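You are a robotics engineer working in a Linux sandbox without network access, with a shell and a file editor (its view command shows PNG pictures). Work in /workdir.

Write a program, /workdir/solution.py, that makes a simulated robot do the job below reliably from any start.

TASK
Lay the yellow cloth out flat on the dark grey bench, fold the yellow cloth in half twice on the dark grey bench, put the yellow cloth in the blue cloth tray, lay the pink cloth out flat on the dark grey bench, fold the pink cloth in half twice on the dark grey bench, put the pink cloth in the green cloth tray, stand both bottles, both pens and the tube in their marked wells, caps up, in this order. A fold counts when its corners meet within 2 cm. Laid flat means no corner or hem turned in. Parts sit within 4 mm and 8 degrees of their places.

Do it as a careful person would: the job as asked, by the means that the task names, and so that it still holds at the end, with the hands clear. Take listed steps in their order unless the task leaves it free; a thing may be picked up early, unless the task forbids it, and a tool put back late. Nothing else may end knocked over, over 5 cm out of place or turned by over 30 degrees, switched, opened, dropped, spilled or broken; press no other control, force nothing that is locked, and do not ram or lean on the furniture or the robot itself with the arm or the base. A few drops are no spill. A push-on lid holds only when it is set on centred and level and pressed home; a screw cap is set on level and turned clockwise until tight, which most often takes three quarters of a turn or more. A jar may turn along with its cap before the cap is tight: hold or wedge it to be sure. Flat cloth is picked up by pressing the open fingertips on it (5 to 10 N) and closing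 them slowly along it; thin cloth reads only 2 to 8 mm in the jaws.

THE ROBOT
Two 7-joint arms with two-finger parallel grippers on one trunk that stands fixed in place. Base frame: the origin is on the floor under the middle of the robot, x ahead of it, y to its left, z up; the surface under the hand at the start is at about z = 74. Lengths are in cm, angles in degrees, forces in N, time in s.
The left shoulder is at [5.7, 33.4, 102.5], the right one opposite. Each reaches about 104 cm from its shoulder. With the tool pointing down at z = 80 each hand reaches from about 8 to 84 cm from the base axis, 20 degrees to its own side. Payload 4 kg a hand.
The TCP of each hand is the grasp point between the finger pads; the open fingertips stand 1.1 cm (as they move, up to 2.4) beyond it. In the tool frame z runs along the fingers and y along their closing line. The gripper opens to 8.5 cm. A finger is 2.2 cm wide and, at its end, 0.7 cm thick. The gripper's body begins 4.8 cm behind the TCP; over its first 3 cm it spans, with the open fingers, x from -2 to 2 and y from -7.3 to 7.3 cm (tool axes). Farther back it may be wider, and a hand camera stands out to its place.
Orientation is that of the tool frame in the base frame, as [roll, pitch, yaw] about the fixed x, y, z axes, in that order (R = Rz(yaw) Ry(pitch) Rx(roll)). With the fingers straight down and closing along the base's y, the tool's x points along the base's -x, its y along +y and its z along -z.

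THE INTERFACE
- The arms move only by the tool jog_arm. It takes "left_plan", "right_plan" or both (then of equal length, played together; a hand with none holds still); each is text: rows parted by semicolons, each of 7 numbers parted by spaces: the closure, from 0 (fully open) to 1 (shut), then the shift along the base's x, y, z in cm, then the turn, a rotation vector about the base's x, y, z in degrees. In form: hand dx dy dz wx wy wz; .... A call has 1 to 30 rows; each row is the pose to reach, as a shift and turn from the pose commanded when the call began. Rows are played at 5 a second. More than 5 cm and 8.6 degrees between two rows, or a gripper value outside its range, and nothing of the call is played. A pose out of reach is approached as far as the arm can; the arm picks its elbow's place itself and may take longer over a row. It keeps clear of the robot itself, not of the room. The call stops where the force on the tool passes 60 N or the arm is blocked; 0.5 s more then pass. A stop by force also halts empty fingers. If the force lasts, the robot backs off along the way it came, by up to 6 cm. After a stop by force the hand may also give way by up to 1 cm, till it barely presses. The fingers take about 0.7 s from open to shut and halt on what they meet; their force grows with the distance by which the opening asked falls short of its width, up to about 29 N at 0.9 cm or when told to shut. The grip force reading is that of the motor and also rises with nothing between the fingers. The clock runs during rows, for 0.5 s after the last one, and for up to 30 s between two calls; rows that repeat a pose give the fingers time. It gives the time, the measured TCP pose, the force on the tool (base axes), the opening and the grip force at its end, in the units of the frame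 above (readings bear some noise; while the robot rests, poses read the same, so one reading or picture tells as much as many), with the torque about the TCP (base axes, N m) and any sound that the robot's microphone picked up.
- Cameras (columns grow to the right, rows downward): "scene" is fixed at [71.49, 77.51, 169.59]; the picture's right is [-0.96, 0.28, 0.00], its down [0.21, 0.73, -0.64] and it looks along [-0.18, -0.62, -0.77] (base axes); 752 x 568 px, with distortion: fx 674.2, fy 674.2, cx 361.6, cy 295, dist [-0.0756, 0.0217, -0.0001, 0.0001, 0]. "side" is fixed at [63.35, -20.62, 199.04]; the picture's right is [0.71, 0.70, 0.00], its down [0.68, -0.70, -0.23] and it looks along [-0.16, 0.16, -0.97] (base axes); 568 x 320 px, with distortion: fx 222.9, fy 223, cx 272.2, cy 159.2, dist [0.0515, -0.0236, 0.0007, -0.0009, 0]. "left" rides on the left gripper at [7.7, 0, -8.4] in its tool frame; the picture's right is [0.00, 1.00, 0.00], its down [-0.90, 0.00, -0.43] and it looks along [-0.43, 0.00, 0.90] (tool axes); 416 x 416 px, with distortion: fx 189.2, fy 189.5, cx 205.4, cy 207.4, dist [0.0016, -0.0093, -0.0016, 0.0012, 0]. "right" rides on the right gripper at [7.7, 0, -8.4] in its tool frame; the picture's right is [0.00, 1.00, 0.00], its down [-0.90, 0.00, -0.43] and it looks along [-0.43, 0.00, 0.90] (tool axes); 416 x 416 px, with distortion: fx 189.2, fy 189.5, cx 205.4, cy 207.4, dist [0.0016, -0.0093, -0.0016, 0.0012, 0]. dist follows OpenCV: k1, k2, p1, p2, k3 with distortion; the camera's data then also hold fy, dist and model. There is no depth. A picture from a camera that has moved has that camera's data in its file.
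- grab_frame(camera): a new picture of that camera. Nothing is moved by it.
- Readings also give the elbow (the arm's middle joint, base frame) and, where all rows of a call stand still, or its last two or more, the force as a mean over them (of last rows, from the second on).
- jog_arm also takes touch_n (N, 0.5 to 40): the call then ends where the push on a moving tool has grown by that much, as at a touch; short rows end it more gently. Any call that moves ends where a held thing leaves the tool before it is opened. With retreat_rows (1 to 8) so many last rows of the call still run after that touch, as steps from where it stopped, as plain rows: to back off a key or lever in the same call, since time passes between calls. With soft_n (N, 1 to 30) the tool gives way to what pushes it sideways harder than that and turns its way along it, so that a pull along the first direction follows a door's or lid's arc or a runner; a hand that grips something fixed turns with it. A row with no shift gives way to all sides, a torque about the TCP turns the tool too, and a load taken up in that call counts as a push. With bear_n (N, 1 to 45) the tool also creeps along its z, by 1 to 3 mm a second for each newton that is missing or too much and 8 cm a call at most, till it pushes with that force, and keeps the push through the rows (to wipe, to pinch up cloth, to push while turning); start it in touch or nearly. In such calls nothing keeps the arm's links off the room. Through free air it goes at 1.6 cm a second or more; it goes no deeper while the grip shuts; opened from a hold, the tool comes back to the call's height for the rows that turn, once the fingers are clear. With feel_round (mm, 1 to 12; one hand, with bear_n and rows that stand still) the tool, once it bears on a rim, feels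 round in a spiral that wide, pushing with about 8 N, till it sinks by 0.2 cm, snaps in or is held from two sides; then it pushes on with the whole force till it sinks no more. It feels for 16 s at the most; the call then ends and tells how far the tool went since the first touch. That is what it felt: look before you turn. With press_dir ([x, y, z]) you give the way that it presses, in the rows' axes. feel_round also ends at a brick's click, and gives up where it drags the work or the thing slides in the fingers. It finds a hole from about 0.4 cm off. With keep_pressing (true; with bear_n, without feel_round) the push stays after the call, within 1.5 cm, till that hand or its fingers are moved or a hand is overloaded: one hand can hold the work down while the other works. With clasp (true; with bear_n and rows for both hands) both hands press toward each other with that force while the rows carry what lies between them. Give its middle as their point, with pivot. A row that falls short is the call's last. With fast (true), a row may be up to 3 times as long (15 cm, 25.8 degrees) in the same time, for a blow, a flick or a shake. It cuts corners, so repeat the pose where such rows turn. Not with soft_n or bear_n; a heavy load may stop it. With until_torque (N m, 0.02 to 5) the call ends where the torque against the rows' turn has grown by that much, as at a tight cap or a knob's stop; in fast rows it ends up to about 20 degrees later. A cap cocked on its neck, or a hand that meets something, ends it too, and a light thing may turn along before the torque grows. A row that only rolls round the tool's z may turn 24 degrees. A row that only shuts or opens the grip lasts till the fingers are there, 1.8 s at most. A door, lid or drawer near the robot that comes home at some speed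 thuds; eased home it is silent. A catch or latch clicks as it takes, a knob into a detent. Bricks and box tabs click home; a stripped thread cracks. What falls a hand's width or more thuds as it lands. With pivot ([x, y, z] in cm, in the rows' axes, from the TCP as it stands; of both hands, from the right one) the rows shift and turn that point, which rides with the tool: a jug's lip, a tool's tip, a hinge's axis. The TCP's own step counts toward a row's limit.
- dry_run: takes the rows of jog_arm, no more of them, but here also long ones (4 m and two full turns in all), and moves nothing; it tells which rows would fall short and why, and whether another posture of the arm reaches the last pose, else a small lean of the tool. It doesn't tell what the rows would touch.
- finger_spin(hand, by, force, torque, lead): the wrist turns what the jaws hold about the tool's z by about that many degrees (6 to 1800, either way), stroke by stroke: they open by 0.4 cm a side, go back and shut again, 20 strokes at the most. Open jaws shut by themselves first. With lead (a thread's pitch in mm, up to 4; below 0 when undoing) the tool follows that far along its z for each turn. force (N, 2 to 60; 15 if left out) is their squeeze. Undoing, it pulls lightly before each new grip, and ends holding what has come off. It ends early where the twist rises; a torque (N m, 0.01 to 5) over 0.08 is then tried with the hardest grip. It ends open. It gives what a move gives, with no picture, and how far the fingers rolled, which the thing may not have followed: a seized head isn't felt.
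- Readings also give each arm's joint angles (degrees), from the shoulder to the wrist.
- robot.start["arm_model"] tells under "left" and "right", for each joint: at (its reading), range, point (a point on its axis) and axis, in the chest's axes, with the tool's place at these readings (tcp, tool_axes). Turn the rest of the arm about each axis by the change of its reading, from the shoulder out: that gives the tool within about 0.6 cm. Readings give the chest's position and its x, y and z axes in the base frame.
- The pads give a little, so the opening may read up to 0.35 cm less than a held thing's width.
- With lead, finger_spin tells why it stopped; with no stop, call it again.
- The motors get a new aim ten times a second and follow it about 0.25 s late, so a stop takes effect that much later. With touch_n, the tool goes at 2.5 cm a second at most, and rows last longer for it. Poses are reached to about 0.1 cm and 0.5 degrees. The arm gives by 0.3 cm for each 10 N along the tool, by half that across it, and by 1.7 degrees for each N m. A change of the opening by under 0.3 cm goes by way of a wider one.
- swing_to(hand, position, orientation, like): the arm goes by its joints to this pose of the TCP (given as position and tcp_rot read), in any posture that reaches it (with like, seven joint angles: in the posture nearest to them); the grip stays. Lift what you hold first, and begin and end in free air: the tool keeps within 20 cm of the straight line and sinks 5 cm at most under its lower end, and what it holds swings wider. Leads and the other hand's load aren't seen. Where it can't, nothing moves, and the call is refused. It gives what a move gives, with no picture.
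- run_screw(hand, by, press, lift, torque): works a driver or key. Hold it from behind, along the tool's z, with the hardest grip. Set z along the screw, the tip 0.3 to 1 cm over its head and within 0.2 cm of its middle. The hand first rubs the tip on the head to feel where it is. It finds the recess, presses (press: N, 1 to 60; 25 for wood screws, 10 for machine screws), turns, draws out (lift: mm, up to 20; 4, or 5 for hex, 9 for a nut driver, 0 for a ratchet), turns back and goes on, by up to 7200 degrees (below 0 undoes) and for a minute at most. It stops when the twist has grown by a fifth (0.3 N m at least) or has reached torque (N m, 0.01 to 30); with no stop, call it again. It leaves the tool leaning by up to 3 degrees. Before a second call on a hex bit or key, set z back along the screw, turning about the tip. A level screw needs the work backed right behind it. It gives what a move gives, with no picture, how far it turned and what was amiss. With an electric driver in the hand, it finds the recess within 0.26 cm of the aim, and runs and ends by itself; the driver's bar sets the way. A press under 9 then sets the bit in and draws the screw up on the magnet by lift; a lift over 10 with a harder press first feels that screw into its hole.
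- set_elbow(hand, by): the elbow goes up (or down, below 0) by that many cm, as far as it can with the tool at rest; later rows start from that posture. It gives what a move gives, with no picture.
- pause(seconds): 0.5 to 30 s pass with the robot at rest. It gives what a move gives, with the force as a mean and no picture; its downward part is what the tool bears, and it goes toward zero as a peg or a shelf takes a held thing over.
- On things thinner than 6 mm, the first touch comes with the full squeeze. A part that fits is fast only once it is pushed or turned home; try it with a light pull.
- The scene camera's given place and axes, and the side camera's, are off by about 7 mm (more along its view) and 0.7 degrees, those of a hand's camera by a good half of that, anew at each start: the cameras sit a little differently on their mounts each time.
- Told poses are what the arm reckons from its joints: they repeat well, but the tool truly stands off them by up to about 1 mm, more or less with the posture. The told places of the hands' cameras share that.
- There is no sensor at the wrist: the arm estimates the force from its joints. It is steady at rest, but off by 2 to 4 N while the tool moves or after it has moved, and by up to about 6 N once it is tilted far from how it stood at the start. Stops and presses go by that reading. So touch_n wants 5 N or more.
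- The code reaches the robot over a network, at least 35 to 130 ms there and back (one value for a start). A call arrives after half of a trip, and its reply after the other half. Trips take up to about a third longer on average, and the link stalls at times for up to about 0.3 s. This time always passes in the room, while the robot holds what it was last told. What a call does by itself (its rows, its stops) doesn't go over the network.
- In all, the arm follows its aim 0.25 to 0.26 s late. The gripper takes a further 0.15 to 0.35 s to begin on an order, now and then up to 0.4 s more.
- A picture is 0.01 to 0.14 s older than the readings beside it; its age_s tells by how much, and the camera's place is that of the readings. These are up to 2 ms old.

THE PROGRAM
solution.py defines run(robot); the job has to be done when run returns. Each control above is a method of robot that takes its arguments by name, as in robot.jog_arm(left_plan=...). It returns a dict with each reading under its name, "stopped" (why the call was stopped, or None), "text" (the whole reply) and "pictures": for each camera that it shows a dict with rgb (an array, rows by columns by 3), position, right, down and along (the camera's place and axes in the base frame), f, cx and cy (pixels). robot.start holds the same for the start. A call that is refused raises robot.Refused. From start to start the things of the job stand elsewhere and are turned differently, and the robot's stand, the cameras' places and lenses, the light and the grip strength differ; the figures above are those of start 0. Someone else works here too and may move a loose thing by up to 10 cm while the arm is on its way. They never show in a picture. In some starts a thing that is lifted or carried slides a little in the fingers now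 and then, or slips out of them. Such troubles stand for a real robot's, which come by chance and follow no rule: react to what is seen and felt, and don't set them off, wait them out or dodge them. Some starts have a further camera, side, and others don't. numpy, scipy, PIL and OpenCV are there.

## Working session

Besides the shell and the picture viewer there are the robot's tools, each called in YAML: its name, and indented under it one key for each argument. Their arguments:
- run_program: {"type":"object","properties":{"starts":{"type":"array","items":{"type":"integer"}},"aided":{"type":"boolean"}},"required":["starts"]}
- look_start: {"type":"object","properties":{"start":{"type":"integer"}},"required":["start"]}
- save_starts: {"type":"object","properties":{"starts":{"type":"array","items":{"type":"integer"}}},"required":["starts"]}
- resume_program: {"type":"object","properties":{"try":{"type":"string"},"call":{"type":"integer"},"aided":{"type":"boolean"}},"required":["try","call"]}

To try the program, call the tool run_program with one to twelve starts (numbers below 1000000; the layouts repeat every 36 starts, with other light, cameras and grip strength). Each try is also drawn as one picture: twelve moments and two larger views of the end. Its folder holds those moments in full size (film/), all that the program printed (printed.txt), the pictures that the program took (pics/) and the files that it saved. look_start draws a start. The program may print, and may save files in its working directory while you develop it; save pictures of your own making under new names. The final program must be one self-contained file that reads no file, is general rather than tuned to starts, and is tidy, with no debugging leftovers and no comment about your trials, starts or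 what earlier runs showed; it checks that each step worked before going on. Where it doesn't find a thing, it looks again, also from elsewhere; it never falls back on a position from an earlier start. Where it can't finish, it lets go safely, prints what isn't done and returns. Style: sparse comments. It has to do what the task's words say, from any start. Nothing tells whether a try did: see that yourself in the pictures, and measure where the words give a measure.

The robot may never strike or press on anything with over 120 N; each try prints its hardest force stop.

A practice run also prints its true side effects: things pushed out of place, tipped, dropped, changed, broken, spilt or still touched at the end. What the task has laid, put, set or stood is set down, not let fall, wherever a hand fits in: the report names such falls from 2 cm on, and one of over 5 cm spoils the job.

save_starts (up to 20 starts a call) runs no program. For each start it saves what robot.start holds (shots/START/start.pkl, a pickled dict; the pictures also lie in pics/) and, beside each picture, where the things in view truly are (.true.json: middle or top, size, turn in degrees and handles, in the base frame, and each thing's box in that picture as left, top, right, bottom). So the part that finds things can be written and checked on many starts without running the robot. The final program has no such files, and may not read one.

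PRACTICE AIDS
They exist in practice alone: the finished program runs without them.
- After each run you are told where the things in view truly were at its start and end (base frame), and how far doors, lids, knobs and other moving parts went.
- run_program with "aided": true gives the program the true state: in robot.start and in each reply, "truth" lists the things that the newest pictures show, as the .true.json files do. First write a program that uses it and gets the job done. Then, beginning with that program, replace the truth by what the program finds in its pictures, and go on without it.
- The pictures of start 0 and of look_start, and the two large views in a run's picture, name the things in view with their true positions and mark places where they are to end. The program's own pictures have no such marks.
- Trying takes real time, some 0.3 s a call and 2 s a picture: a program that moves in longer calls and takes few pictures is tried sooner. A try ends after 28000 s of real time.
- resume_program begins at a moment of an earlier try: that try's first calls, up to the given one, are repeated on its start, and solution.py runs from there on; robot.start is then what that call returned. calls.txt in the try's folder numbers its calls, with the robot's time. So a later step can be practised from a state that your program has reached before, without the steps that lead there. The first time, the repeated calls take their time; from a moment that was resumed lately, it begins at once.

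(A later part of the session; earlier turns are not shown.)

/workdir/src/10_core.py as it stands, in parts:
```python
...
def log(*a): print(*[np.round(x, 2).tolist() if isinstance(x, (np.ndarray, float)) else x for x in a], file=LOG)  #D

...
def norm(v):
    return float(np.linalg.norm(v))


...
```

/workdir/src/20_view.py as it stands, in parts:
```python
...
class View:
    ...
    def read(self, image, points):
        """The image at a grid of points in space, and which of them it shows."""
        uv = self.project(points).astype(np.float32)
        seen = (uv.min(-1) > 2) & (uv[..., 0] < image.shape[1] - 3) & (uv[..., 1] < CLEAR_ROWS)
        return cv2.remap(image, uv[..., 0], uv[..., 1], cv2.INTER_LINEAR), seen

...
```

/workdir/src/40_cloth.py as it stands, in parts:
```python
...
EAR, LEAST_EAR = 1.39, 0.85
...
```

```bash
cd /workdir && cat > dev/r2.py <<'E'
import sys,re,glob,ast,numpy as np
# compact timeline per start
for d in sorted(glob.glob(f'runs/{sys.argv[1]}_start*')):
    if len(sys.argv)>2 and d.split('start')[1] not in sys.argv[2:]: continue
    out=[];n=0;t=0
    for l in open(d+'/log.txt'):
        m=re.match(r'#(\d+) \w+ \d+s t=([\d.]+)',l)
        if m: n,t=int(m[1]),float(m[2]); continue
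        w=l.split()
        if not w: continue
        if w[0]=='SEEN':
            c=np.array(ast.literal_eval(l.split(' at ')[1]))
            a=int(w[3]); s=f'{a}'+('F' if 'FLAT' in l else '')+('!' if 'CUT' in l else '')
            g=lambda i,j:np.linalg.norm(c[i,:2]-c[j,:2])
            p=min(([g(0,1),g(2,3)],[g(0,3),g(1,2)]),key=sum)
            mx=max(g(i,j) for i in range(4) for j in range(i))
            if mx<8: s+=f'(q{mx:.1f})'
            elif max(p)<8 and 300<a<480: s+=f'(h{p[0]:.1f},{p[1]:.1f})'
            out.append(s)
        elif w[0]=='ROUND': out.append('>'+(''.join('f' if x=='True' else 'p' for x in re.findall(r'True|False',l)) or 'fetch'))
        elif w[0]=='LAY': out[-1]+=('W' if w[2]=='True' else '')+('+' if w[4]=='1.0' else '-')+('X' if w[-1]=='True' else '')
        elif w[0]=='FOLD': out.append(f'\n   @{n} FOLD{1 if w[1]=="True" else 2}/{w[3]}')
        elif w[0]=='CORNER': out.append(f'c{w[1]}:{float(l.split("size")[1].split()[0]):.1f}'+('^' if float(w[-1])>0.35 else ''))
        elif w[0]=='RUNWAY': out.append('lean'+w[-1])
        elif w[0]=='EAR': out.append(f'@{n}EAR')
        elif w[0]=='CAUGHT': out.append('caught' if w[1]=='True' else 'missed')
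        elif w[0]=='UNMOVED' and float(w[1])>=6: out.append('MOVED')
        elif w[0] in('CROWDED','SHORT','NOSE','STOWED','PARK'): out.append(f'{w[0]}@{n}')
        elif w[0]=='DONE': out.append(f'\n  DONE {w[2]} @{n} t={t:.0f}\n   ')
    print(d,' '.join(out),f'END@{n}')
E
python3 dev/r2.py 050
```

```text
runs/050_start1 208 PARK@12 197 PARK@23 
  DONE the @23 t=51
    222 >fp SHORT@27+ 497 >ff- 639 >ffW- 744F c3:0.3 c0:0.1 c2:0.2 c1:2.2^ @82EAR caught 745F c3:0.2 c0:0.1 c2:0.2 c1:1.2^ @102EAR missed >ffW-X 630 >ffW+ 744F c2:0.4 c1:0.6 c3:-0.1 c0:-0.1 
   @147 FOLD1/4.5 lean28 378(h1.6,1.1) 395 >pp- 497 >ff+ 733F c3:1.3 c2:0.0 c0:0.0 c1:2.3 >ffW+X 603 >ff- 740F c0:0.1 c1:1.3^ c3:1.0^ c2:0.1 @246EAR caught 740F c0:-0.0 c1:0.7^ c3:1.0^ c2:0.2 >ffW+ 744F c0:0.2 c1:1.0^ c3:1.1^ c2:-0.2 @289EAR caught 740F c0:0.2 c1:1.1^ c3:0.3^ c2:-0.3 @309EAR caught SHORT@318 SHORT@320 SHORT@321 SHORT@322 741F c0:0.1 c1:0.8^ c3:0.3^ c2:-0.3 
   @331 FOLD1/4.5 lean28 378(h0.6,0.8) 
   @347 FOLD2/7.2 lean28 193(q5.6) NOSE@367 183(q1.9) STOWED@382 
  DONE yellow @382 t=801
    207 >fp+ 290 >pf- 402 >ff- 586 >ffW+ 653 >ffW- 750F c1:-0.0 c0:0.4 c2:0.6^ c3:-0.1 
   @479 FOLD1/7.2 MOVED 742F c1:0.0 c0:0.3 c2:0.6^ c3:-0.1 
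   @491 FOLD1/4.5 MOVED 743F c1:0.1 c0:0.3 c2:0.6^ c3:-0.1 
   @503 FOLD1/4.5 MOVED 742F c1:0.0 c0:0.3 c2:0.6^ c3:-0.1 
   @515 FOLD1/7.2 MOVED 744F c1:0.0 c0:0.3 c2:0.7^ c3:-0.1 
   @527 FOLD1/4.5 MOVED 743F c1:0.0 c0:0.3 c2:0.6^ c3:-0.0 
   @539 FOLD1/4.5 MOVED 742F c1:0.1 c0:0.3 c2:0.6^ c3:-0.0 
   @551 FOLD1/7.2 MOVED 743F c1:0.1 c0:0.3 c2:0.6^ c3:-0.1 
   @563 FOLD1/4.5 MOVED 743F c1:0.1 c0:0.3 c2:0.6^ c3:-0.2 
   @575 FOLD1/4.5 MOVED 743F c1:0.1 c0:0.3 c2:0.6^ c3:-0.2 
   @587 FOLD1/7.2 MOVED 742F c1:0.0 c0:0.3 c2:0.6^ c3:-0.0 
   @599 FOLD1/4.5 MOVED 742F c1:0.0 c0:0.3 c2:0.6^ c3:-0.0 
   @611 FOLD1/4.5 MOVED 743F c1:0.1 c0:0.3 c2:0.6^ c3:-0.1 
   @623 FOLD1/7.2 MOVED 743F c1:0.1 c0:0.3 c2:0.6^ c3:-0.2 
   @635 FOLD1/4.5 MOVED 742F c1:0.1 c0:0.3 c2:0.6^ c3:-0.2 
   @647 FOLD1/4.5 MOVED 744F c1:0.0 c0:0.3 c2:0.6^ c3:-0.1 
   @659 FOLD1/7.2 MOVED 744F c1:0.0 c0:0.3 c2:0.6^ c3:-0.1 
   @671 FOLD1/4.5 MOVED 743F c1:0.1 c0:0.3 c2:0.7^ c3:-0.2 
   @683 FOLD1/4.5 MOVED 743F c1:0.0 c0:0.3 c2:0.6^ c3:-0.1 
   @695 FOLD1/7.2 MOVED 743F c1:0.0 c0:0.3 c2:0.6^ c3:-0.0 
   @707 FOLD1/4.5 MOVED 744F c1:0.1 c0:0.3 c2:0.6^ c3:-0.1 
   @719 FOLD1/4.5 MOVED 744F c1:-0.1 c0:0.3 c2:0.6^ c3:-0.1 
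   @731 FOLD1/7.2 MOVED 743F c1:0.1 c0:0.3 c2:0.6^ c3:0.0 
   @743 FOLD1/4.5 MOVED 743F c1:0.1 c0:0.3 c2:0.6^ c3:-0.2 
   @755 FOLD1/4.5 MOVED 743F c1:0.1 c0:0.3 c2:0.7^ c3:-0.1 
   @767 FOLD1/7.2 MOVED END@770
runs/050_start11 206 PARK@24 253 PARK@35 
  DONE the @35 t=73
    235 >pp+ 364 >ffW- 761F c1:0.4^ c2:0.2 c0:-0.0 c3:0.4 
   @76 FOLD1/4.5 lean28 386(h0.3,0.5) 
   @92 FOLD2/7.2 lean21 207(q5.8) 155(q5.3) >pf- 422 >pf+ 482 >pf- 561! 567 >ffW+ 745 >ffW- 759F c2:-0.1 c3:0.1^ c1:0.6^ c0:0.4^ 
   @212 FOLD1/4.5 lean28 389(h0.4,0.8) 
   @228 FOLD2/7.2 lean21 199(q4.8) 211 >fp+ 342 >fp- 439 >ffW- 704 >ffW+ 748F c3:1.3^ c2:0.2 c0:0.0 c1:1.0 @335EAR caught 743F c3:0.1 c2:0.1 c0:-0.0 c1:1.0 @355EAR missed >ffW- 763F c3:0.1 c2:0.2 c0:0.0 c1:0.4 
   @387 FOLD1/7.2 lean28 356(h0.8,2.8) 240 >fp- 372(h3.1,1.7) >ffW+ 706 >ffW- 765F c1:-0.1 c0:0.1 c2:0.7^ c3:0.4 
   @470 FOLD1/4.5 lean28 376(h1.8,0.9) 
   @486 FOLD2/7.2 SHORT@487 lean21 197(q4.5) 177(q6.1) >pf END@541
runs/050_start14 209 PARK@12 197 PARK@26 
  DONE the @26 t=69
    188 >fp+ 265 >fp SHORT@46 SHORT@48 SHORT@58 306 >fp- 523 >ff+ 594 >ffW- 466 >ffW- 417 >ffW- 389 >ffW- 378 >fp- 387 >fetch 324 >fp- 301 >pp+ 642 >ffW- 739 >ffW- 736 >ffW- 734 >ffW- 663 >ffW- 729F c3:0.0 c2:-0.0 c0:0.1^ c1:2.3^ @317EAR caught 731 >ffW+ 714 >fp-X 577 >ff+ 713 >ffW- 743F c1:1.1^ c2:0.4^ c0:0.2 c3:1.9^ @406EAR caught 750F c1:1.1^ c2:0.4^ c0:0.3 c3:0.8^ >ffW+ 723 >ffW+ 734F c1:1.0^ c2:0.6^ c0:0.1 c3:0.1^ @464EAR missed >ffW- END@482
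runs/050_start20 195 PARK@24 157 PARK@35 
  DONE the @35 t=72
    209 >pp+ 577 >ffW- 749F c0:-0.1 c1:0.3^ c3:0.7^ c2:0.0 
   @80 FOLD1/4.5 lean28 380(h0.8,0.3) 
   @96 FOLD2/7.2 lean28 205(q5.4) 223(q6.6) >pf+ 468 >ff- 399 >fp+ 445 >ffW- 732F c3:-0.0 c0:0.0 c2:0.2 c1:0.3^ 
   @205 FOLD1/4.5 lean28 379(h0.3,0.2) 
   @221 FOLD2/7.2 SHORT@222 SHORT@232 lean28 196(q2.5) 177 >fp- 251 >pp+ 646 >ffW- 744F c3:0.3 c2:0.2 c0:0.2 c1:0.1 
   @310 FOLD1/7.2 lean28 330(h0.3,0.5) 260 >fp+ 346 >fp- 448 >ff+ 680 >ffW- 734F c2:0.2 c1:-0.2 c3:-0.2 c0:0.5 
   @421 FOLD1/4.5 lean28 379(h0.5,0.5) 
   @437 FOLD2/7.2 SHORT@438 lean28 181(q1.2) 159 >pf END@474
runs/050_start26 200 PARK@24 160 PARK@35 
  DONE the @35 t=77
    230 >pf+ 497 >fp- 665 >ffW+ 741F c0:0.0 c1:0.9^ c3:1.1^ c2:-0.2 @98EAR caught 746F c0:-0.1 c1:0.9^ c3:0.3 c2:-0.2 @118EAR caught SHORT@127 SHORT@129 SHORT@130 SHORT@131 746F c0:-0.0 c1:0.3^ c3:0.3 c2:-0.2 
   @140 FOLD1/4.5 lean28 382(h0.9,0.8) 
   @156 FOLD2/7.2 lean28 203(q6.3) NOSE@176 301!(h1.9,5.1) STOWED@192 150 94(q7.2) >fetch 313! 115 >fetch 154! 166 >fetch 157! 176 >fetch 174! 176 >fetch 159! 178 >fetch 160! 178 >fetch 173! 177 >fetch 174! 178 >fetch 176! 178 >fetch 168! 178 >fetch 162! 178 >fetch 171! 178 >fetch 178! 179 >fetch 179 >pf- 195 >pp- 220 >pp+ 215 >pp SHORT@454 SHORT@455 SHORT@457 SHORT@458 SHORT@459 257 >pp+ 338(h6.7,7.5) >pf END@479
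runs/050_start30 219 PARK@12 212 PARK@23 
  DONE the @23 t=49
    231 >pf- 256 >pf+ 509 >ff- 753F c1:1.3^ c2:0.1 c0:0.2 c3:0.3 @81EAR missed >ffW-X 621 >ff+ 714 >ffW- 747F c0:0.1 c3:0.1 c1:0.4 c2:0.0 
   @142 FOLD1/7.2 lean28 340(h0.7,0.4) 205 >pp- 281 >pp+ 375 >pf- 513 >ffW- 744F c0:-0.3 c3:0.3^ c1:1.9 c2:-0.0 @259EAR caught 747F c0:-0.3 c3:0.4^ c1:2.9 c2:0.1 @279EAR missed >ffW+X 659 >ff- 743F c1:1.5^ c2:0.1 c0:0.3 c3:0.2 >ffW-X 601 >ffW+ 738F c0:0.4 c3:0.2 c1:1.5 c2:-0.1 @359EAR missed >ffW+X 651 >ffW- 630 >ffW+ 745F c1:1.5^ c2:0.2 c0:0.4^ c3:0.2 @416EAR caught 748F c1:0.8^ c2:0.1 c0:0.5^ c3:0.1 
   @436 FOLD1/4.5 lean28 380(h0.5,0.9) 
   @452 FOLD2/7.2 SHORT@453 lean28 208(q5.6) 340 >fp- 595 >ffW+ 754F c0:0.1 c1:1.7^ c3:1.1^ c2:-0.1 @530EAR caught 758F c0:0.0 c1:0.9^ c3:1.2^ c2:-0.1 @550EAR END@550
runs/050_start33 207 PARK@36 186 PARK@47 
  DONE the @47 t=94
    244 >fp+ 475 >ffW- 752F c3:0.2 c0:-0.1 c2:0.1 c1:1.3^ @90EAR caught 753F c3:0.2 c0:-0.0 c2:-0.0 c1:0.3 
   @110 FOLD1/4.5 lean28 369(h0.4,0.9) 
   @126 FOLD2/7.2 lean28 SHORT@142 190(q1.6) NOSE@147 182(q1.1) STOWED@162 
  DONE yellow @162 t=339
    191 >fetch 249 >pp+ 415 >pf- 266 >ffW- 284 >pf+ 490 >ffW- 759F c2:-0.1 c3:0.4^ c1:0.0 c0:0.5^ 
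   @269 FOLD1/4.5 lean28 381(h0.5,0.3) 
   @285 FOLD2/7.2 SHORT@286 SHORT@295 SHORT@296 SHORT@298 SHORT@299 SHORT@300 147(q6.4) 143 >fetch 210 >pp+ 472 >ffW- 761F c2:0.1 c3:0.7^ c1:-0.1 c0:0.3^ 
   @362 FOLD1/7.2 lean28 383(h2.9,0.4) 
   @381 FOLD2/7.2 SHORT@382 lean28 190(q4.5) 199 >fp+ 241 >fp- 408! 414 >pf+ 443 >pp END@486
runs/050_start44 228 PARK@36 157 PARK@47 
  DONE the @47 t=92
    208 CROWDED@50 156 PARK@86 207 >pf+ 342 >pf+ 442 >fp- 604 >ffW+ 723 >ffW- 740F c2:0.2^ c3:0.2^ c1:-0.0 c0:-0.1 
   @188 FOLD1/4.5 lean28 365(h0.3,1.3) 
   @204 FOLD2/7.2 SHORT@205 SHORT@214 SHORT@217 SHORT@218 SHORT@219 131(q6.3) 176 >fetch 205 >fp- 392 >fp- 418 >ff+ 732 >ffW- 743F c1:0.0^ c2:0.4^ c0:0.1 c3:1.0^ @324EAR caught 751F c1:-0.0^ c2:0.4^ c0:0.0 c3:0.4^ 
   @344 FOLD1/7.2 lean28 363(h0.6,1.8) 293 >pf- 477 >ff+ 725F c2:0.0 c1:0.1 c3:1.3 c0:0.1^ @417EAR missed >ffW+X 598 >ffW- 727 >ffW+ 726F c3:0.9^ c0:0.5 c2:0.3^ c1:-0.2 @481EAR caught 734F c3:0.3^ c0:0.5 c2:0.2^ c1:-0.0 
   @501 FOLD1/4.5 lean28 362 
   @517 FOLD2/7.2 SHORT@518 SHORT@519 SHORT@520 lean28 END@535
runs/050_start47 208 PARK@25 287 PARK@36 
  DONE the @36 t=85
    232 >pf- 388 >fp+ 591 >ffW- 742F c1:0.3^ c2:0.2 c0:-0.1 c3:2.0^ @93EAR caught 742F c1:0.2^ c2:0.2 c0:-0.1 c3:0.9^ @113EAR missed >ffW+ 741 >ffW- 761F c2:-0.2 c3:-0.0 c1:0.4 c0:0.1 
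   @161 FOLD1/4.5 lean28 379(h0.3,0.4) 
   @177 FOLD2/7.2 lean21 201(q4.3) 239 >pf+ 251 >pf+ 533 >ffW- 755F c3:0.1^ c0:0.1 c2:0.3 c1:-0.1 
   @276 FOLD1/7.2 lean28 342(h0.5,0.5) 297 >pf- 386 >pf+ 611 >pf- 664 >ffW+ 740F c3:1.4 c2:0.2 c0:0.4 c1:-0.1 @387EAR missed >ffW+X 608 >ffW- 738 >ffW+ 728 >ffW- 737F c3:0.8^ c0:-0.0 c2:0.3 c1:0.1^ 
   @464 FOLD1/4.5 lean28 366(h0.8,2.4) 
   @480 FOLD2/7.2 lean21 187(q4.6) 231 >pp- 344 >pf END@533
runs/050_start5 213 PARK@12 177 PARK@23 
  DONE the @23 t=48
    216 >pp+ 358 >pp- 686 >ffW+ 660 >ffW+ 743F c2:0.2 c3:0.2 c1:0.1 c0:-0.2 
   @98 FOLD1/4.5 lean28 377(h0.9,0.4) 
   @114 FOLD2/7.2 SHORT@123 SHORT@124 SHORT@126 SHORT@127 SHORT@128 159 307 >fp+ 322 >pf- 632 >ff+ 690 >ffW- 733 >ffW+ 745F c1:1.1 c2:0.1 c0:0.2 c3:0.2 @244EAR missed >ffW- 741F c0:-0.0 c1:0.3 c3:0.4 c2:0.0 
   @276 FOLD1/4.5 lean28 374(h0.6,0.9) 
   @292 FOLD2/7.2 SHORT@293 SHORT@294 SHORT@295 lean28 202(q4.8) 308(h4.1,7.6) >fp- 253 >pp+ 417 >fp+ 337 >pp+ 259 >pp- 602 >ff- 744F c3:0.8 c0:0.2 c2:0.1 c1:1.0 @442EAR missed >ffW+ END@459
runs/050_start52 192 PARK@12 160 PARK@23 
  DONE the @23 t=56
    225 >fp+ 364 >fp- 692 >ffW+ 741F c1:0.4^ c2:1.0^ c0:0.2 c3:-0.2 @82EAR missed >ffW- 757F c1:0.2^ c2:0.3^ c0:0.4 c3:-0.0 
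   @115 FOLD1/4.5 lean28 385(h0.6,0.8) 
   @131 FOLD2/7.2 lean28 209(q5.5) 179 >fetch 218 >pf+ 403 >pf- 534 >ffW- 419 >ffW+ 745F c2:0.9^ c3:0.8^ c1:-0.1 c0:0.1 @250EAR missed >ffW- 674 >ffW- 748F c2:0.1^ c3:0.3^ c1:0.3 c0:0.1 
   @299 FOLD1/4.5 lean28 382(h0.8,0.9) 
   @315 FOLD2/7.2 SHORT@316 lean28 189(q2.4) NOSE@336 185(q2.1) STOWED@351 
  DONE yellow @351 t=782
    160 >fetch 247 >pf SHORT@366+ 416 >ffW- 750F c3:0.2 c2:0.1 c0:0.1 c1:1.2 >ffW-X 610 >ffW+ 761F c3:0.3 c0:0.3 c2:-0.1 c1:0.8^ 
   @440 FOLD1/7.2 lean28 372(h0.4,0.7) 186 >pp+ 324 >pp END@499
runs/050_start59 222 PARK@13 210 PARK@24 
  DONE the @24 t=68
    212 >pp+ 487 >ffW- 749F c0:0.1 c1:0.3^ c3:0.6^ c2:0.4^ 
   @61 FOLD1/4.5 lean28 378(h0.6,0.1) 
   @77 FOLD2/7.2 lean28 196(q4.8) 202 >pp SHORT@117+ 304 >fp- 319 >fp+ 295 >fp- 289 >pf+ 719 >ffW- 745F c1:0.6^ c2:0.0 c0:-0.1 c3:-0.1 
   @218 FOLD1/7.2 lean28 363(h4.1,0.6) 237 >pf END@264
```

```bash
cd /workdir && cat > dev/f2.py <<'E'
import sys,re,glob,ast,numpy as np
np.set_printoptions(precision=1,suppress=True,linewidth=200)
which=sys.argv[2] if len(sys.argv)>2 else 'False'
for d in sorted(glob.glob(f'runs/{sys.argv[1]}_start*')):
    L=open(d+'/log.txt').read().split('\n')
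    for i,l in enumerate(L):
        if l.startswith('FOLD '+which):
            n=[x for x in L[:i] if x.startswith('#')][-1].split()[0]
            prev=[x for x in L[:i] if x.startswith('SEEN')][-1]
            s=f"{d[5:]}{n} "; w=''
            for x in L[i+1:]:
                if x.startswith('SEEN'):
                    s+=' seen '+' '.join(x.split(' TRUE')[0].split()[3:]); break
                if x.startswith('MIDDLE'): s+=' mid %s,%s'%(x.split()[2],x.split()[3])
                if x.startswith('#'): w=re.findall(r' w([\d.]+)/',x) or w
                if x.startswith('SPY hanging'):
                    try:
                        c=np.array(ast.literal_eval(x[x.index('[['):])); s+=f' w{w} hang z {c[:,2]-74}'
                    except ValueError: pass
                if x.startswith('SHORT'): s+=' S'
            print(s)
E
python3 dev/f2.py 050; sed -n '/^#96 /,/^#120 /p' runs/050_start20/log.txt | cut -c1-420
```

```text
050_start1#347  mid -14.0,14.0 mid -13.9,13.55 w['0.43', '0.41'] hang z [5.  5.  2.8 4.1] seen 193 notch 0.8 [13.2, 13.6, 13.8, 14.3] dent 0.22 whole
050_start11#92  mid -14.45,13.75 mid -14.1,13.75 w['0.61', '0.61'] hang z [1.5 3.5 4.5 4.4] seen 207 notch 2.79 [13.6, 12.2, 16.4, 16.4] dent 1.9 whole
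050_start11#228  mid -14.55,13.9 mid -14.25,13.9 w['0.38', '0.35'] hang z [2.2 5.4 5.4 4.9] seen 199 notch 2.48 [13.7, 12.7, 14.0, 16.1] dent 0.22 whole
050_start11#486  S mid -13.75,14.15 mid -14.25,14.1 w['0.48', '0.38'] hang z [4.7 5.8 4.7 4.7] seen 197 notch 1.78 [13.8, 13.8, 15.1, 14.4] dent 0.89 whole
050_start20#96  mid -14.05,13.95 mid -13.55,14.1 w['0.40', '0.40'] hang z [1.8 4.4 4.6 5.7] seen 205 notch 3.15 [12.9, 13.4, 17.4, 14.7] dent 2.32 whole
050_start20#221  S mid -14.0,14.0 mid -13.8,13.75 S w['0.40', '0.44'] hang z [5.2 5.8 5.6 5. ] seen 196 notch 1.12 [13.6, 14.4, 15.8, 12.6] dent 0.27 whole
050_start20#437  S mid -14.1,14.8 mid -13.35,13.7 w['0.40', '0.72'] hang z [4.8 4.4 5.  6.9] seen 181 notch 0.51 [13.3, 12.2, 13.7, 13.8] dent 0.19 whole
050_start26#156  mid -14.3,13.75 mid -14.15,14.1 w['0.83', '0.29'] hang z [4.3 5.7 2.7 3.1] seen 203 notch 1.22 [13.5, 14.8, 14.0, 14.8] dent 0.28 whole
050_start30#452  S mid -14.15,13.7 mid -14.1,14.1 w['0.81', '0.41'] hang z [2.  4.4 4.5 4.4] seen 208 notch 3.35 [13.4, 12.8, 15.8, 16.6] dent 2.18 whole
050_start33#126  mid -13.7,14.0 mid -13.65,14.7 w['0.72', '0.41'] hang z [4.4 4.4 4.1 4.8] S seen 190 notch 0.65 [13.3, 13.9, 13.7, 13.6] dent 0.19 whole
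050_start33#285  S mid -13.85,14.0 mid -13.75,14.3 S S S S S seen 147 notch 5.64 [13.2, 15.3, 13.2, 15.3] dent 4.0 whole
050_start33#381  S mid -14.15,13.55 mid -14.2,14.15 w['0.48', '0.43'] hang z [4.5 3.9 5.7 5. ] seen 190 notch 1.18 [13.4, 12.9, 14.1, 15.1] dent 0.19 whole
050_start44#204  S mid -13.9,13.5 mid -14.25,13.55 S S S S seen 131 notch 2.49 [9.4, 16.7, 10.5, 11.6] dent 0.75 whole
050_start44#517  S S S mid -13.2,13.65 mid -14.1,13.65 w['0.44', '0.35'] hang z [1.6 5.4 5.5 5.2]
050_start47#177  mid -14.35,14.0 mid -13.8,13.6 w['0.36', '0.75'] hang z [3.7 3.6 5.5 4.9] seen 201 notch 1.15 [13.4, 12.9, 14.7, 15.9] dent 0.21 whole
050_start47#480  mid -13.9,14.2 mid -13.9,13.5 w['0.29', '0.36'] hang z [5.1 4.7 4.  5.8] seen 187 notch 1.03 [13.4, 12.2, 13.9, 15.3] dent 0.17 whole
050_start5#114  mid -14.2,13.9 mid -13.75,13.5 S S S S S seen 159 notch 2.14 [9.3, 12.6, 17.3, 15.8] dent 2.11 whole
050_start5#292  S S S mid -13.75,14.15 mid -13.75,13.75 w['0.49', '0.45'] hang z [5.1 4.7 1.5 4.9] seen 202 notch 3.26 [13.4, 13.1, 14.6, 16.6] dent 2.2 whole
050_start52#131  mid -14.4,13.95 mid -14.5,14.1 w['0.35', '0.40'] hang z [1.3 5.2 4.4 4.3] seen 209 notch 3.17 [13.5, 13.2, 15.0, 17.6] dent 2.19 whole
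050_start52#315  S mid -13.95,14.5 mid -14.2,14.2 w['1.07', '0.40'] hang z [3.  4.4 5.  4.5] seen 189 notch 1.29 [13.6, 12.9, 14.3, 14.0] dent 0.21 whole
050_start59#77  mid -12.45,14.3 mid -14.1,13.95 w['0.32', '0.41'] hang z [3.7 4.7 5.2 7.1] seen 196 notch 1.96 [14.0, 13.9, 13.3, 15.3] dent 0.45 whole
#96 grab 1s t=214.7 right  
SEEN yellow area 380 notch 0.61 [13.6, 27.5, 13.6, 27.1] dent 0.24 whole  TRUE 0.52 75.1 [27.8, 0.4, 27.3, 1.1] at [[50.8, 13.3, 74.1], [50.9, -14.5, 74.1], [51.0, -14.8, 74.3], [50.6, 12.5, 74.8]]
FOLD False variant 7.2 [([38.8, -0.8, 75.8], 1, [8.0, 0.0]), ([49.6, -0.7, 75.8], -179, [-8.0, -0.0])]
#97 jog_ 4s t=220.2 l 38.7 -0.8 87.0 y1 l8,0 F-1,0,0 w7.28/0 r 49.6 -0.7 87.0 y-179 l-8,-0 F0,-2,-0 w7.24/0   
#98 grab 1s t=220.2 left  
#99 grab 1s t=220.2 right  
UNMOVED 0.0
MIDDLE left -14.05 13.95 pleat 0.0
MIDDLE right -13.55 14.1 pleat 0.0
#100 jog_ 3s t=222.4 l 38.8 -1.0 76.7 y1 l8,0 F-1,2,1 w7.28/0 r 49.6 -0.8 76.6 y-179 l-8,0 F-1,0,-1 w7.24/0   
#101 jog_ 10s t=225.1 l 38.9 -1.0 75.8 y1 l8,-0 F-1,2,7 w7.20/1 r 49.8 -0.7 75.9 y-179 l-8,0 F-0,-0,8 w7.32/2  {'bear_n': 8, 'press_dir': [0, 0, -1]} 
#102 jog_ 7s t=227.0 l 38.9 -1.2 76.2 y1 l8,0 F-1,1,0 w5.68/2 r 49.9 -0.7 76.4 y-179 l-7,0 F-1,-0,1 w5.08/1  {'bear_n': 8, 'press_dir': [0, 0, -1]} stopped in row 3 (left hand): the held thing left the tool; the commanded pose is now the measured one
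#103 jog_ 6s t=228.5 l 38.9 -1.2 76.9 y1 l8,0 F-1,0,-1 w2.08/0 r 49.9 -0.7 76.8 y-179 l-7,0 F-0,-0,-0 w2.12/1   
#104 jog_ 29s t=235.9 l 39.0 -1.2 77.0 y1 l8,0 F-2,1,0 w0.40/25 r 49.8 -0.7 76.8 y-179 l-7,0 F1,-0,1 w0.40/25   
#105 jog_ 13s t=238.2 l 38.7 -0.8 90.9 y-2 l8,-1 F-2,1,0 w0.40/25 r 49.6 -0.8 90.9 y-182 l-7,1 F-0,0,-2 w0.40/24   
RUNWAY 2.07 [44.0, -5.1] [0.0, -1.0] 28
#106 jog_ 17s t=240.8 l 38.5 16.8 91.2 y-2 l8,28 F-1,2,1 w0.40/25 r 49.4 16.7 91.2 y-182 l-7,28 F1,-1,0 w0.40/25   
#107 grab 2s t=240.8 scene  
SPY hanging 91.9 [[47.8, 20.8, 75.8], [50.2, 19.4, 78.4], [50.9, 18.7, 78.6], [50.5, 21.1, 79.7]]
#108 jog_ 19s t=245.1 l 38.5 -6.4 77.1 y-2 l8,27 F-3,3,4 w0.40/25 r 49.4 -6.3 77.1 y-182 l-7,29 F2,-0,1 w0.40/24   
#109 grab 2s t=245.1 scene  
SPY laid 77.7 [[47.2, 8.4, 74.1], [50.1, 5.3, 74.5], [50.8, 4.4, 74.1], [50.2, 5.2, 74.6]]
#110 jog_ 5s t=246.6 l 38.5 -5.4 77.8 y-2 l8,27 F-4,0,1 w3.04/0 r 49.4 -5.4 77.8 y-182 l-7,29 F-1,-2,0 w3.00/0   
#111 jog_ 4s t=248.1 l 38.5 -7.3 87.4 y-2 l8,27 F-2,0,1 w3.04/0 r 49.4 -7.3 87.4 y-182 l-7,29 F0,-0,-1 w3.00/0   
#112 jog_ 5s t=251.9 l 54.7 10.6 107.0 y-2 l0,1 F-1,0,2 w8.52/0 r 54.7 -14.3 106.9 y-182 l-0,-0 F-1,1,0 w8.52/0   
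#113 grab 1s t=251.9 left  
#114 grab 1s t=251.9 right  
SEEN yellow area 205 notch 3.15 [12.9, 13.4, 17.4, 14.7] dent 2.32 whole  TRUE 0.29 76.1 [4.3, 1.2, 1.2, 4.4] at [[47.3, 8.9, 74.1], [50.1, 5.7, 74.5], [50.8, 4.8, 74.1], [50.2, 5.6, 74.7]]
#115 jog_ 5s t=257.4 l 38.0 35.9 104.0 y150 l0,0 F-2,0,0 w8.52/0   
#116 jog_ 2s t=259.1 r 39.9 -5.3 87.0 y-178 l-0,0 F-0,1,-1 w6.04/0   
#117 jog_ 2s t=260.7 r 40.0 -5.5 79.1 y-178 l-0,0 F1,0,-1 w6.04/0   
#118 jog_ 3s t=264.3 r 40.0 -5.5 79.1 y-178 l-0,0 F2,-0,-1 w0.00/20   
#119 jog_ 1s t=265.2 r 40.1 -5.4 82.6 y-178 l-0,0 F1,-0,-2 w0.00/20   
#120 jog_ 2s t=267.4 r 40.0 -5.5 77.9 y-178 l0,-0 F0,1,-0 w6.01/0   
```

```bash
cd /workdir && cat dev/spyf.py dev/seq.py; for s in 1 11 20 26 30 33 47 5 52 59; do echo == $s; grep -A12 "^FOLD False" runs/050_start$s/log.txt | grep -E "^FOLD|bear_n" | sed -E 's/\{.*\}//; s/jog_ [0-9]+s t=[0-9.]+//; s/the commanded.*//' | cut -c1-190; done
```

```text
import sys,glob,re,numpy as np
for d in sorted(glob.glob('/workdir/runs/'+sys.argv[1]+'_*')):
    L=open(d+'/log.txt').read().splitlines()
    for i,l in enumerate(L):
        if l.startswith('FOLD '+sys.argv[2]):
            print(d.split('start')[1],l[:150])
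            for m in L[i+1:]:
                if m.startswith('SPY'): print('    ',m[:160])
                if m.startswith('SEEN'): print('     ->',m[m.index('TRUE'):]); break
# seq.py size RUN:slice ... : blended ortho view at each SEEN with grips of the next round
import sys; sys.path.insert(0,'/workdir/dev')
from lib import *
import re
S=int(sys.argv[1]); rows=[]
for arg in sys.argv[2:]:
    run,sl=arg.split('@'); fs,g,L=pics(run)
    mounts=dict(zip(HANDS,[np.array(eval(l[6:l.index(']')+1])) for l in L if l.startswith('mount')]))
    idx=eval('[i for i,l in enumerate(L) if l.startswith("SEEN")]['+sl+']'); ims=[]
    for j in idx:
        k=max(k for k,x in enumerate(g) if x<j)
        c=np.array(eval(L[j][L[j].index('[['):])); mid=(c.min(0)+c.max(0))[:2]/2
        best=None
        for f in fs[k-1:k+1]:
            h=f.split('_')[-1][:-4]
            if h not in HANDS: continue
            v=View(loadpic(f),h,mounts[h]); im,seen=v.from_above(v.rgb,BENCH+.3)
            best=im*seen[...,None] if best is None else np.where((seen&((best.sum(2)==0)|(np.indices(MAP_SHAPE)[1]*CELL+MAP_CORNER[1]<mid[1])))[...,None],im,best)
        im=crop(best.astype(np.uint8),mid,19,S).astype(np.float32)
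        im=np.clip(im+1.5*(im-cv2.GaussianBlur(im,(0,0),S/40)),0,255).astype(np.uint8)
        for n,p in enumerate(c): cv2.putText(im,str(n),tuple(np.add(px(p,mid,19,S),(-3,4))),0,.35,(255,0,0))
        if j+1<len(L) and L[j+1].startswith('ROUND') and '[(' in L[j+1]:
            for xy,flat in eval(L[j+1][L[j+1].index('[('):]): cv2.circle(im,px(xy,mid,19,S),4,(0,0,255) if flat else (0,160,0),1)
        w=next((re.findall(r'w([\d.]+)/',m) for m,n in zip(L[j:],L[j+1:]) if n.startswith(('LAY','SEEN')) and ' jog_' in m),'')
        cv2.putText(im,'%s#%s %s %s'%(run.split('start')[1],L[g[k]].split()[0][1:],re.search(r'TRUE (\S+)',L[j])[1],' '.join(w)),(2,S-4),0,.4,(0,255,255))
        ims.append(im)
    cols=1800//S; ims+=[ims[0]*0]*(-len(ims)%cols)
    rows+=[np.hstack(ims[i:i+cols]) for i in range(0,len(ims),cols)]
save(np.vstack(rows))
== 1
FOLD False variant 7.2 [([42.3, -0.6, 75.8], 0, [8.0, 0.0]), ([53.1, -0.6, 75.8], -180, [-8.0, -0.0])]
#352  l 42.3 -0.7 75.8 y0 l8,0 F-1,0,6 w7.27/1 r 53.2 -0.7 75.8 y-180 l-8,0 F-0,0,8 w7.32/2   
#353  l 42.3 -0.7 76.7 y-0 l8,-0 F-1,1,10 w2.11/1 r 53.4 -0.7 76.7 y-180 l-8,-0 F1,-2,9 w2.11/0   
== 11
FOLD False variant 7.2 [([38.2, -15.3, 75.8], 0, [8.0, 0.0]), ([49.0, -15.3, 75.8], -180, [-8.0, -0.0])]
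#97  l 38.3 -15.1 75.9 y-0 l8,-0 F-2,2,6 w7.30/2 r 49.1 -15.0 75.8 y-180 l-8,0 F2,1,6 w7.33/2   
#98  l 38.4 -15.1 76.7 y-0 l8,-0 F-1,2,9 w2.11/2 r 49.1 -14.9 76.7 y-180 l-8,0 F0,4,8 w2.05/1   
FOLD False variant 7.2 [([38.1, -15.3, 75.8], 0, [8.0, -0.0]), ([49.0, -15.3, 75.8], -180, [-8.0, 0.0])]
#233  l 38.1 -15.1 75.8 y-0 l8,-0 F-1,2,6 w7.33/2 r 49.1 -15.0 75.8 y-180 l-7,0 F2,0,7 w7.20/2   
#234  l 38.2 -15.3 76.7 y-0 l8,-0 F-0,0,9 w1.98/1 r 49.2 -14.9 76.7 y-180 l-7,0 F2,2,7 w2.05/1   
FOLD False variant 7.2 [([38.0, -15.9, 75.8], 2, [8.0, 0.0]), ([48.9, -15.4, 75.8], -178, [-8.0, -0.0])]
#492  l 38.1 -15.9 75.8 y2 l8,0 F1,1,6 w7.20/1 r 49.0 -15.4 75.8 y-178 l-8,-0 F2,0,8 w7.30/2   
#493  l 38.2 -15.9 76.7 y2 l9,0 F-0,2,8 w2.05/1 r 49.0 -15.4 76.7 y-178 l-7,-0 F4,1,9 w2.05/2   
== 20
FOLD False variant 7.2 [([38.8, -0.8, 75.8], 1, [8.0, 0.0]), ([49.6, -0.7, 75.8], -179, [-8.0, -0.0])]
#101  l 38.9 -1.0 75.8 y1 l8,-0 F-1,2,7 w7.20/1 r 49.8 -0.7 75.9 y-179 l-8,0 F-0,-0,8 w7.32/2   
#102  l 38.9 -1.2 76.2 y1 l8,0 F-1,1,0 w5.68/2 r 49.9 -0.7 76.4 y-179 l-7,0 F-1,-0,1 w5.08/1   stopped in row 3 (left hand): the held thing left the tool; 
FOLD False variant 7.2 [([38.7, -1.0, 75.8], 0, [8.0, -0.0]), ([49.5, -1.0, 75.8], -180, [-8.0, 0.0])]
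#227  l 38.6 -1.1 75.8 y0 l8,0 F-2,1,9 w7.36/2 r 49.7 -0.9 75.8 y-180 l-8,0 F-1,-0,6 w7.32/3   
#228  l 38.7 -1.0 76.7 y-0 l8,0 F-0,1,7 w2.04/1 r 49.8 -0.7 76.7 y-180 l-7,0 F1,0,10 w2.08/2   
FOLD False variant 7.2 [([38.7, -0.9, 75.8], -1, [8.0, -0.0]), ([49.6, -1.1, 75.8], -181, [-8.0, 0.0])]
#443  l 38.9 -1.2 75.8 y-1 l8,-0 F-2,1,7 w7.24/2 r 49.8 -1.3 75.9 y-181 l-8,0 F0,-2,9 w7.28/3   
#444  l 39.0 -1.1 76.6 y-1 l8,-1 F-1,1,10 w2.04/1 r 49.9 -1.3 76.7 y-181 l-8,0 F2,-2,7 w2.08/1   
== 26
FOLD False variant 7.2 [([42.2, -5.6, 75.8], 0, [8.0, 0.0]), ([53.1, -5.6, 75.8], -180, [-8.0, -0.0])]
#161  l 42.3 -5.5 75.9 y0 l8,-0 F-1,0,8 w7.33/2 r 53.2 -5.5 75.8 y-180 l-8,0 F-1,0,9 w7.28/2   
#162  l 42.4 -5.6 76.7 y-0 l8,-0 F0,-1,9 w2.21/2 r 53.3 -5.5 76.7 y-180 l-7,0 F-2,-2,7 w2.16/2   
== 30
FOLD False variant 7.2 [([42.2, -5.5, 75.8], 1, [8.0, 0.0]), ([53.0, -5.4, 75.8], -179, [-8.0, -0.0])]
#458  l 42.2 -5.4 75.9 y1 l8,-0 F-1,1,9 w7.24/3 r 53.1 -5.1 75.8 y-179 l-8,0 F-0,-0,5 w7.16/1   
#459  l 42.3 -5.4 76.7 y1 l8,0 F-1,1,8 w2.05/2 r 53.1 -5.0 76.7 y-179 l-8,0 F1,2,9 w2.08/1   
== 33
FOLD False variant 7.2 [([41.9, -0.7, 75.8], 2, [8.0, 0.0]), ([52.7, -0.3, 75.8], -178, [-8.0, -0.0])]
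#131  l 42.0 -0.3 75.9 y2 l8,0 F1,0,7 w7.32/1 r 52.8 0.1 75.8 y-178 l-8,0 F-1,2,8 w7.27/2   
#132  l 42.0 -0.3 76.8 y1 l8,0 F0,2,8 w2.09/2 r 52.9 0.3 76.7 y-178 l-7,1 F0,4,9 w2.04/1   
FOLD False variant 7.2 [([42.2, -0.6, 75.8], -2, [8.0, -0.0]), ([53.1, -0.9, 75.8], -182, [-8.0, 0.0])]
#291  l 42.2 -0.5 75.9 y-1 l8,-0 F0,1,7 w7.32/1 r 53.2 -0.7 75.8 y-182 l-7,0 F-3,-0,8 w7.37/2   
#292  l 42.3 -0.6 76.8 y-2 l8,-1 F2,0,8 w2.04/1 r 53.3 -0.5 76.7 y-181 l-7,1 F-0,2,9 w2.04/1   
FOLD False variant 7.2 [([42.9, -0.9, 75.8], -1, [8.0, -0.0]), ([53.7, -1.0, 75.8], -181, [-8.0, 0.0])]
#387  l 42.9 -0.8 75.9 y-1 l8,-0 F0,1,8 w7.32/3 r 53.8 -0.8 75.8 y-181 l-8,0 F-1,1,7 w7.32/3   
#388  l 43.0 -0.9 76.7 y-1 l8,0 F1,2,7 w2.09/2 r 53.9 -0.8 76.7 y-181 l-8,0 F-1,-0,7 w2.04/1   
== 47
FOLD False variant 7.2 [([38.1, -15.5, 75.8], -1, [8.0, -0.0]), ([48.9, -15.6, 75.8], -181, [-8.0, 0.0])]
#182  l 38.2 -15.4 75.9 y-1 l8,-1 F-0,0,8 w7.28/2 r 49.0 -15.5 75.8 y-180 l-8,0 F-3,-0,8 w7.32/2   
#183  l 38.2 -15.5 76.8 y-1 l8,-1 F2,-1,7 w2.08/1 r 49.1 -15.4 76.7 y-181 l-7,0 F-1,0,9 w2.16/2   
FOLD False variant 7.2 [([37.7, -15.2, 75.8], -1, [8.0, -0.0]), ([48.6, -15.3, 75.8], -181, [-8.0, 0.0])]
#485  l 37.7 -15.4 75.8 y-1 l8,-0 F1,-1,7 w7.32/2 r 48.6 -15.4 75.8 y-181 l-8,0 F-2,-1,8 w7.28/2   
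#486  l 37.8 -15.3 76.7 y-1 l8,-0 F1,0,9 w2.08/1 r 48.7 -15.2 76.7 y-181 l-8,1 F-2,0,8 w2.16/2   
== 5
FOLD False variant 7.2 [([42.2, -5.3, 75.8], 0, [8.0, 0.0]), ([53.1, -5.3, 75.8], -180, [-8.0, -0.0])]
#119  l 42.2 -5.3 75.8 y0 l8,0 F-1,1,8 w7.38/3 r 53.2 -5.1 75.8 y-180 l-8,0 F-1,-2,6 w7.24/1   
#120  l 42.3 -5.3 76.7 y-0 l8,-1 F3,1,8 w2.24/1 r 53.3 -4.9 76.7 y-180 l-8,1 F1,2,10 w2.20/1   
FOLD False variant 7.2 [([42.3, -5.2, 75.8], -1, [8.0, -0.0]), ([53.1, -5.3, 75.8], -181, [-8.0, 0.0])]
== 52
FOLD False variant 7.2 [([42.2, -5.7, 75.8], 0, [8.0, 0.0]), ([53.0, -5.7, 75.8], -180, [-8.0, -0.0])]
#136  l 42.2 -5.6 75.9 y0 l8,0 F-3,2,8 w7.28/2 r 53.1 -5.4 75.8 y-180 l-8,-0 F0,-0,7 w7.28/2   
#137  l 42.2 -5.6 76.7 y-0 l8,-0 F-1,2,8 w2.08/1 r 53.2 -5.2 76.7 y-180 l-8,1 F-1,1,8 w1.95/2   
FOLD False variant 7.2 [([42.0, -5.7, 75.8], 0, [8.0, -0.0]), ([52.9, -5.7, 75.8], -180, [-8.0, 0.0])]
#321  l 42.0 -5.7 75.9 y-0 l8,-0 F-1,2,8 w7.25/2 r 52.9 -5.6 75.8 y-180 l-8,0 F-2,-2,9 w7.25/2   
#322  l 42.1 -5.7 76.7 y-0 l8,0 F-1,3,9 w2.00/1 r 53.1 -5.6 76.7 y-180 l-7,0 F1,-0,8 w2.08/1   
== 59
FOLD False variant 7.2 [([44.8, -10.8, 75.8], 0, [8.0, 0.0]), ([55.7, -10.8, 75.8], -180, [-8.0, -0.0])]
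#82  l 44.8 -10.4 75.7 y-0 l8,-0 F-2,2,9 w7.28/3 r 55.7 -10.3 75.9 y-180 l-8,-0 F-1,-1,8 w7.28/2   
#83  l 44.9 -10.4 76.6 y0 l8,-0 F1,0,8 w2.11/1 r 55.8 -10.3 76.8 y-180 l-8,0 F-1,-0,8 w2.24/3   
```

```bash
cd /workdir && cat dev/lib.py dev/foldpics.py; ls runs/050_start20/pics | head -5; ls runs/050_start20
```

```text
import sys,glob,json,pickle,os,numpy as np,cv2
os.chdir('/workdir/v')
exec(''.join(open(f).read() for f in sorted(glob.glob('/workdir/src/*.py'))))
def log(*a): print(*[np.round(x, 2).tolist() if isinstance(x, (np.ndarray, float)) else x for x in a])
def loadpic(f):
    p=json.load(open(f[:-4]+'.json')); p['rgb']=np.ascontiguousarray(cv2.imread(f)[...,::-1]); return p
def truth(s): return json.load(open(f'/workdir/shots/{s%36}/all.json'))
def survey(run,hand):
    vs=[View(p,h,np.zeros(6)) for h,p in pickle.load(open(f'/workdir/runs/{run}/views.pkl','rb')) if h==hand]
    return vs
def save(im,name='a'):
    cv2.imwrite(f'/workdir/v/{name}.png',im[...,::-1] if im.ndim==3 else im)
def states(run):
    """(call, colour, views, true corners) for each SEEN of a run"""
    run=glob.glob('/workdir/runs/'+run)[0]
    f=open(run+'/seen.pkl','rb'); seen=[]
    while True:
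        try: seen.append(pickle.load(f))
        except EOFError: break
    L=open(run+'/log.txt').read().splitlines()
    mounts=dict(zip(HANDS,[np.array(eval(l[6:l.index(']')+1])) for l in L if l.startswith('mount')]))
    grabs=[int(l.split()[0][1:]) for l in L if l.startswith('#') and ' grab ' in l]
    fs=sorted(glob.glob(run+'/pics/*.png'),key=lambda f:int(os.path.basename(f).split('_')[0])); fs=fs[len(fs)-len(grabs):]
    out={}
    for n,col,rim,c in seen:
        vs=[]
        for k in (n-1,n):
            if k in grabs:
                f=fs[grabs.index(k)]; h=f.split('_')[-1][:-4]
                if h in HANDS: vs.append(View(loadpic(f),h,mounts.get(h,np.zeros(6))))
        out[n]=(col,vs,c)
    return out
def crop(im,m,half=19,S=300):
    M=np.array([[-2*half/S/CELL,0,(m[1]+half-MAP_CORNER[1])/CELL],[0,-2*half/S/CELL,(m[0]+half-MAP_CORNER[0])/CELL]])
    return cv2.warpAffine(im,M,(S,S),flags=cv2.INTER_LINEAR|cv2.WARP_INVERSE_MAP)
def px(p,m,half=19,S=300): return (int((m[1]-p[1]+half)/(2*half)*S),int((m[0]-p[0]+half)/(2*half)*S))
def pics(run):
    fs=sorted(glob.glob(f'/workdir/runs/{run}/pics/*.png'),key=lambda f:int(os.path.basename(f).split('_')[0]))
    L=open(f'/workdir/runs/{run}/log.txt').read().splitlines()
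    g=[i for i,l in enumerate(L) if l.startswith('#') and ' grab ' in l]
    return fs[len(fs)-len(g):],g,L
def before(run,key):
    """(line, picture file, mount, block) for each log line that starts with key"""
    fs,g,L=pics(run); out=[]; mount=np.zeros(6); block=None
    for i,l in enumerate(L):
        if l.startswith('wells'): mount=np.array(eval(l.split('mount ')[1].split(' misses')[0])); block=Block(*eval(l.split('block ')[1].split(' mount')[0]))
        if l.startswith(key): out.append((l,fs[max(j for j,x in enumerate(g) if x<i)],mount,block))
    return out
# foldpics.py RUN key : scene crops at SPY moments after FOLD lines + the ortho view after
import sys; sys.path.insert(0,'/workdir/dev')
from lib import *
rows=[]
S=int(sys.argv[3]) if len(sys.argv)>3 else 250
for d in sorted(glob.glob('/workdir/runs/'+sys.argv[1]+'*')):
    run=os.path.basename(d); fs,g,L=pics(run)
    for i,l in enumerate(L):
        if l.startswith(sys.argv[2]):
            ims=[]
            for j in range(i+1,len(L)):
                if L[j].startswith('SPY'):
                    f=fs[max(k for k,x in enumerate(g) if x<j)]
                    v=View(loadpic(f),'scene',np.zeros(6))
                    c=np.array(eval(L[j][L[j].index('[['):])).mean(0)
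                    u=v.project(c+[4,-4,4]); h=75
                    im=cv2.getRectSubPix(v.rgb,(2*h,2*h),(float(u[0]),float(u[1])))
                    ims.append(cv2.resize(im,(S,S),interpolation=cv2.INTER_CUBIC))
                if L[j].startswith('SEEN'):
                    k=max(k for k,x in enumerate(g) if x<j)
                    c=np.array(eval(L[j][L[j].index('[['):])).mean(0)
                    for f in fs[k-1:k+1]:
                        v=View(loadpic(f),'h',np.zeros(6)); u=v.project(c+[6,-6,0]); h=55
                        ims.append(cv2.resize(cv2.getRectSubPix(v.rgb,(2*h,2*h),(float(u[0]),float(u[1]))),(S,S),interpolation=cv2.INTER_CUBIC))
                    break
            ims+=[np.zeros((S,S,3),np.uint8)]*(4-len(ims))
            rows.append(np.hstack(ims[:4]))
if len(rows)%2: rows.append(rows[0]*0)
save(np.vstack([np.hstack(rows[i:i+2]) for i in range(0,len(rows),2)]))
000_left.json
000_left.png
000_right.json
000_right.png
000_scene.json
calls.txt
film
film.png
log.txt
pics
printed.txt
seen.pkl
solution.py
views.pkl
```

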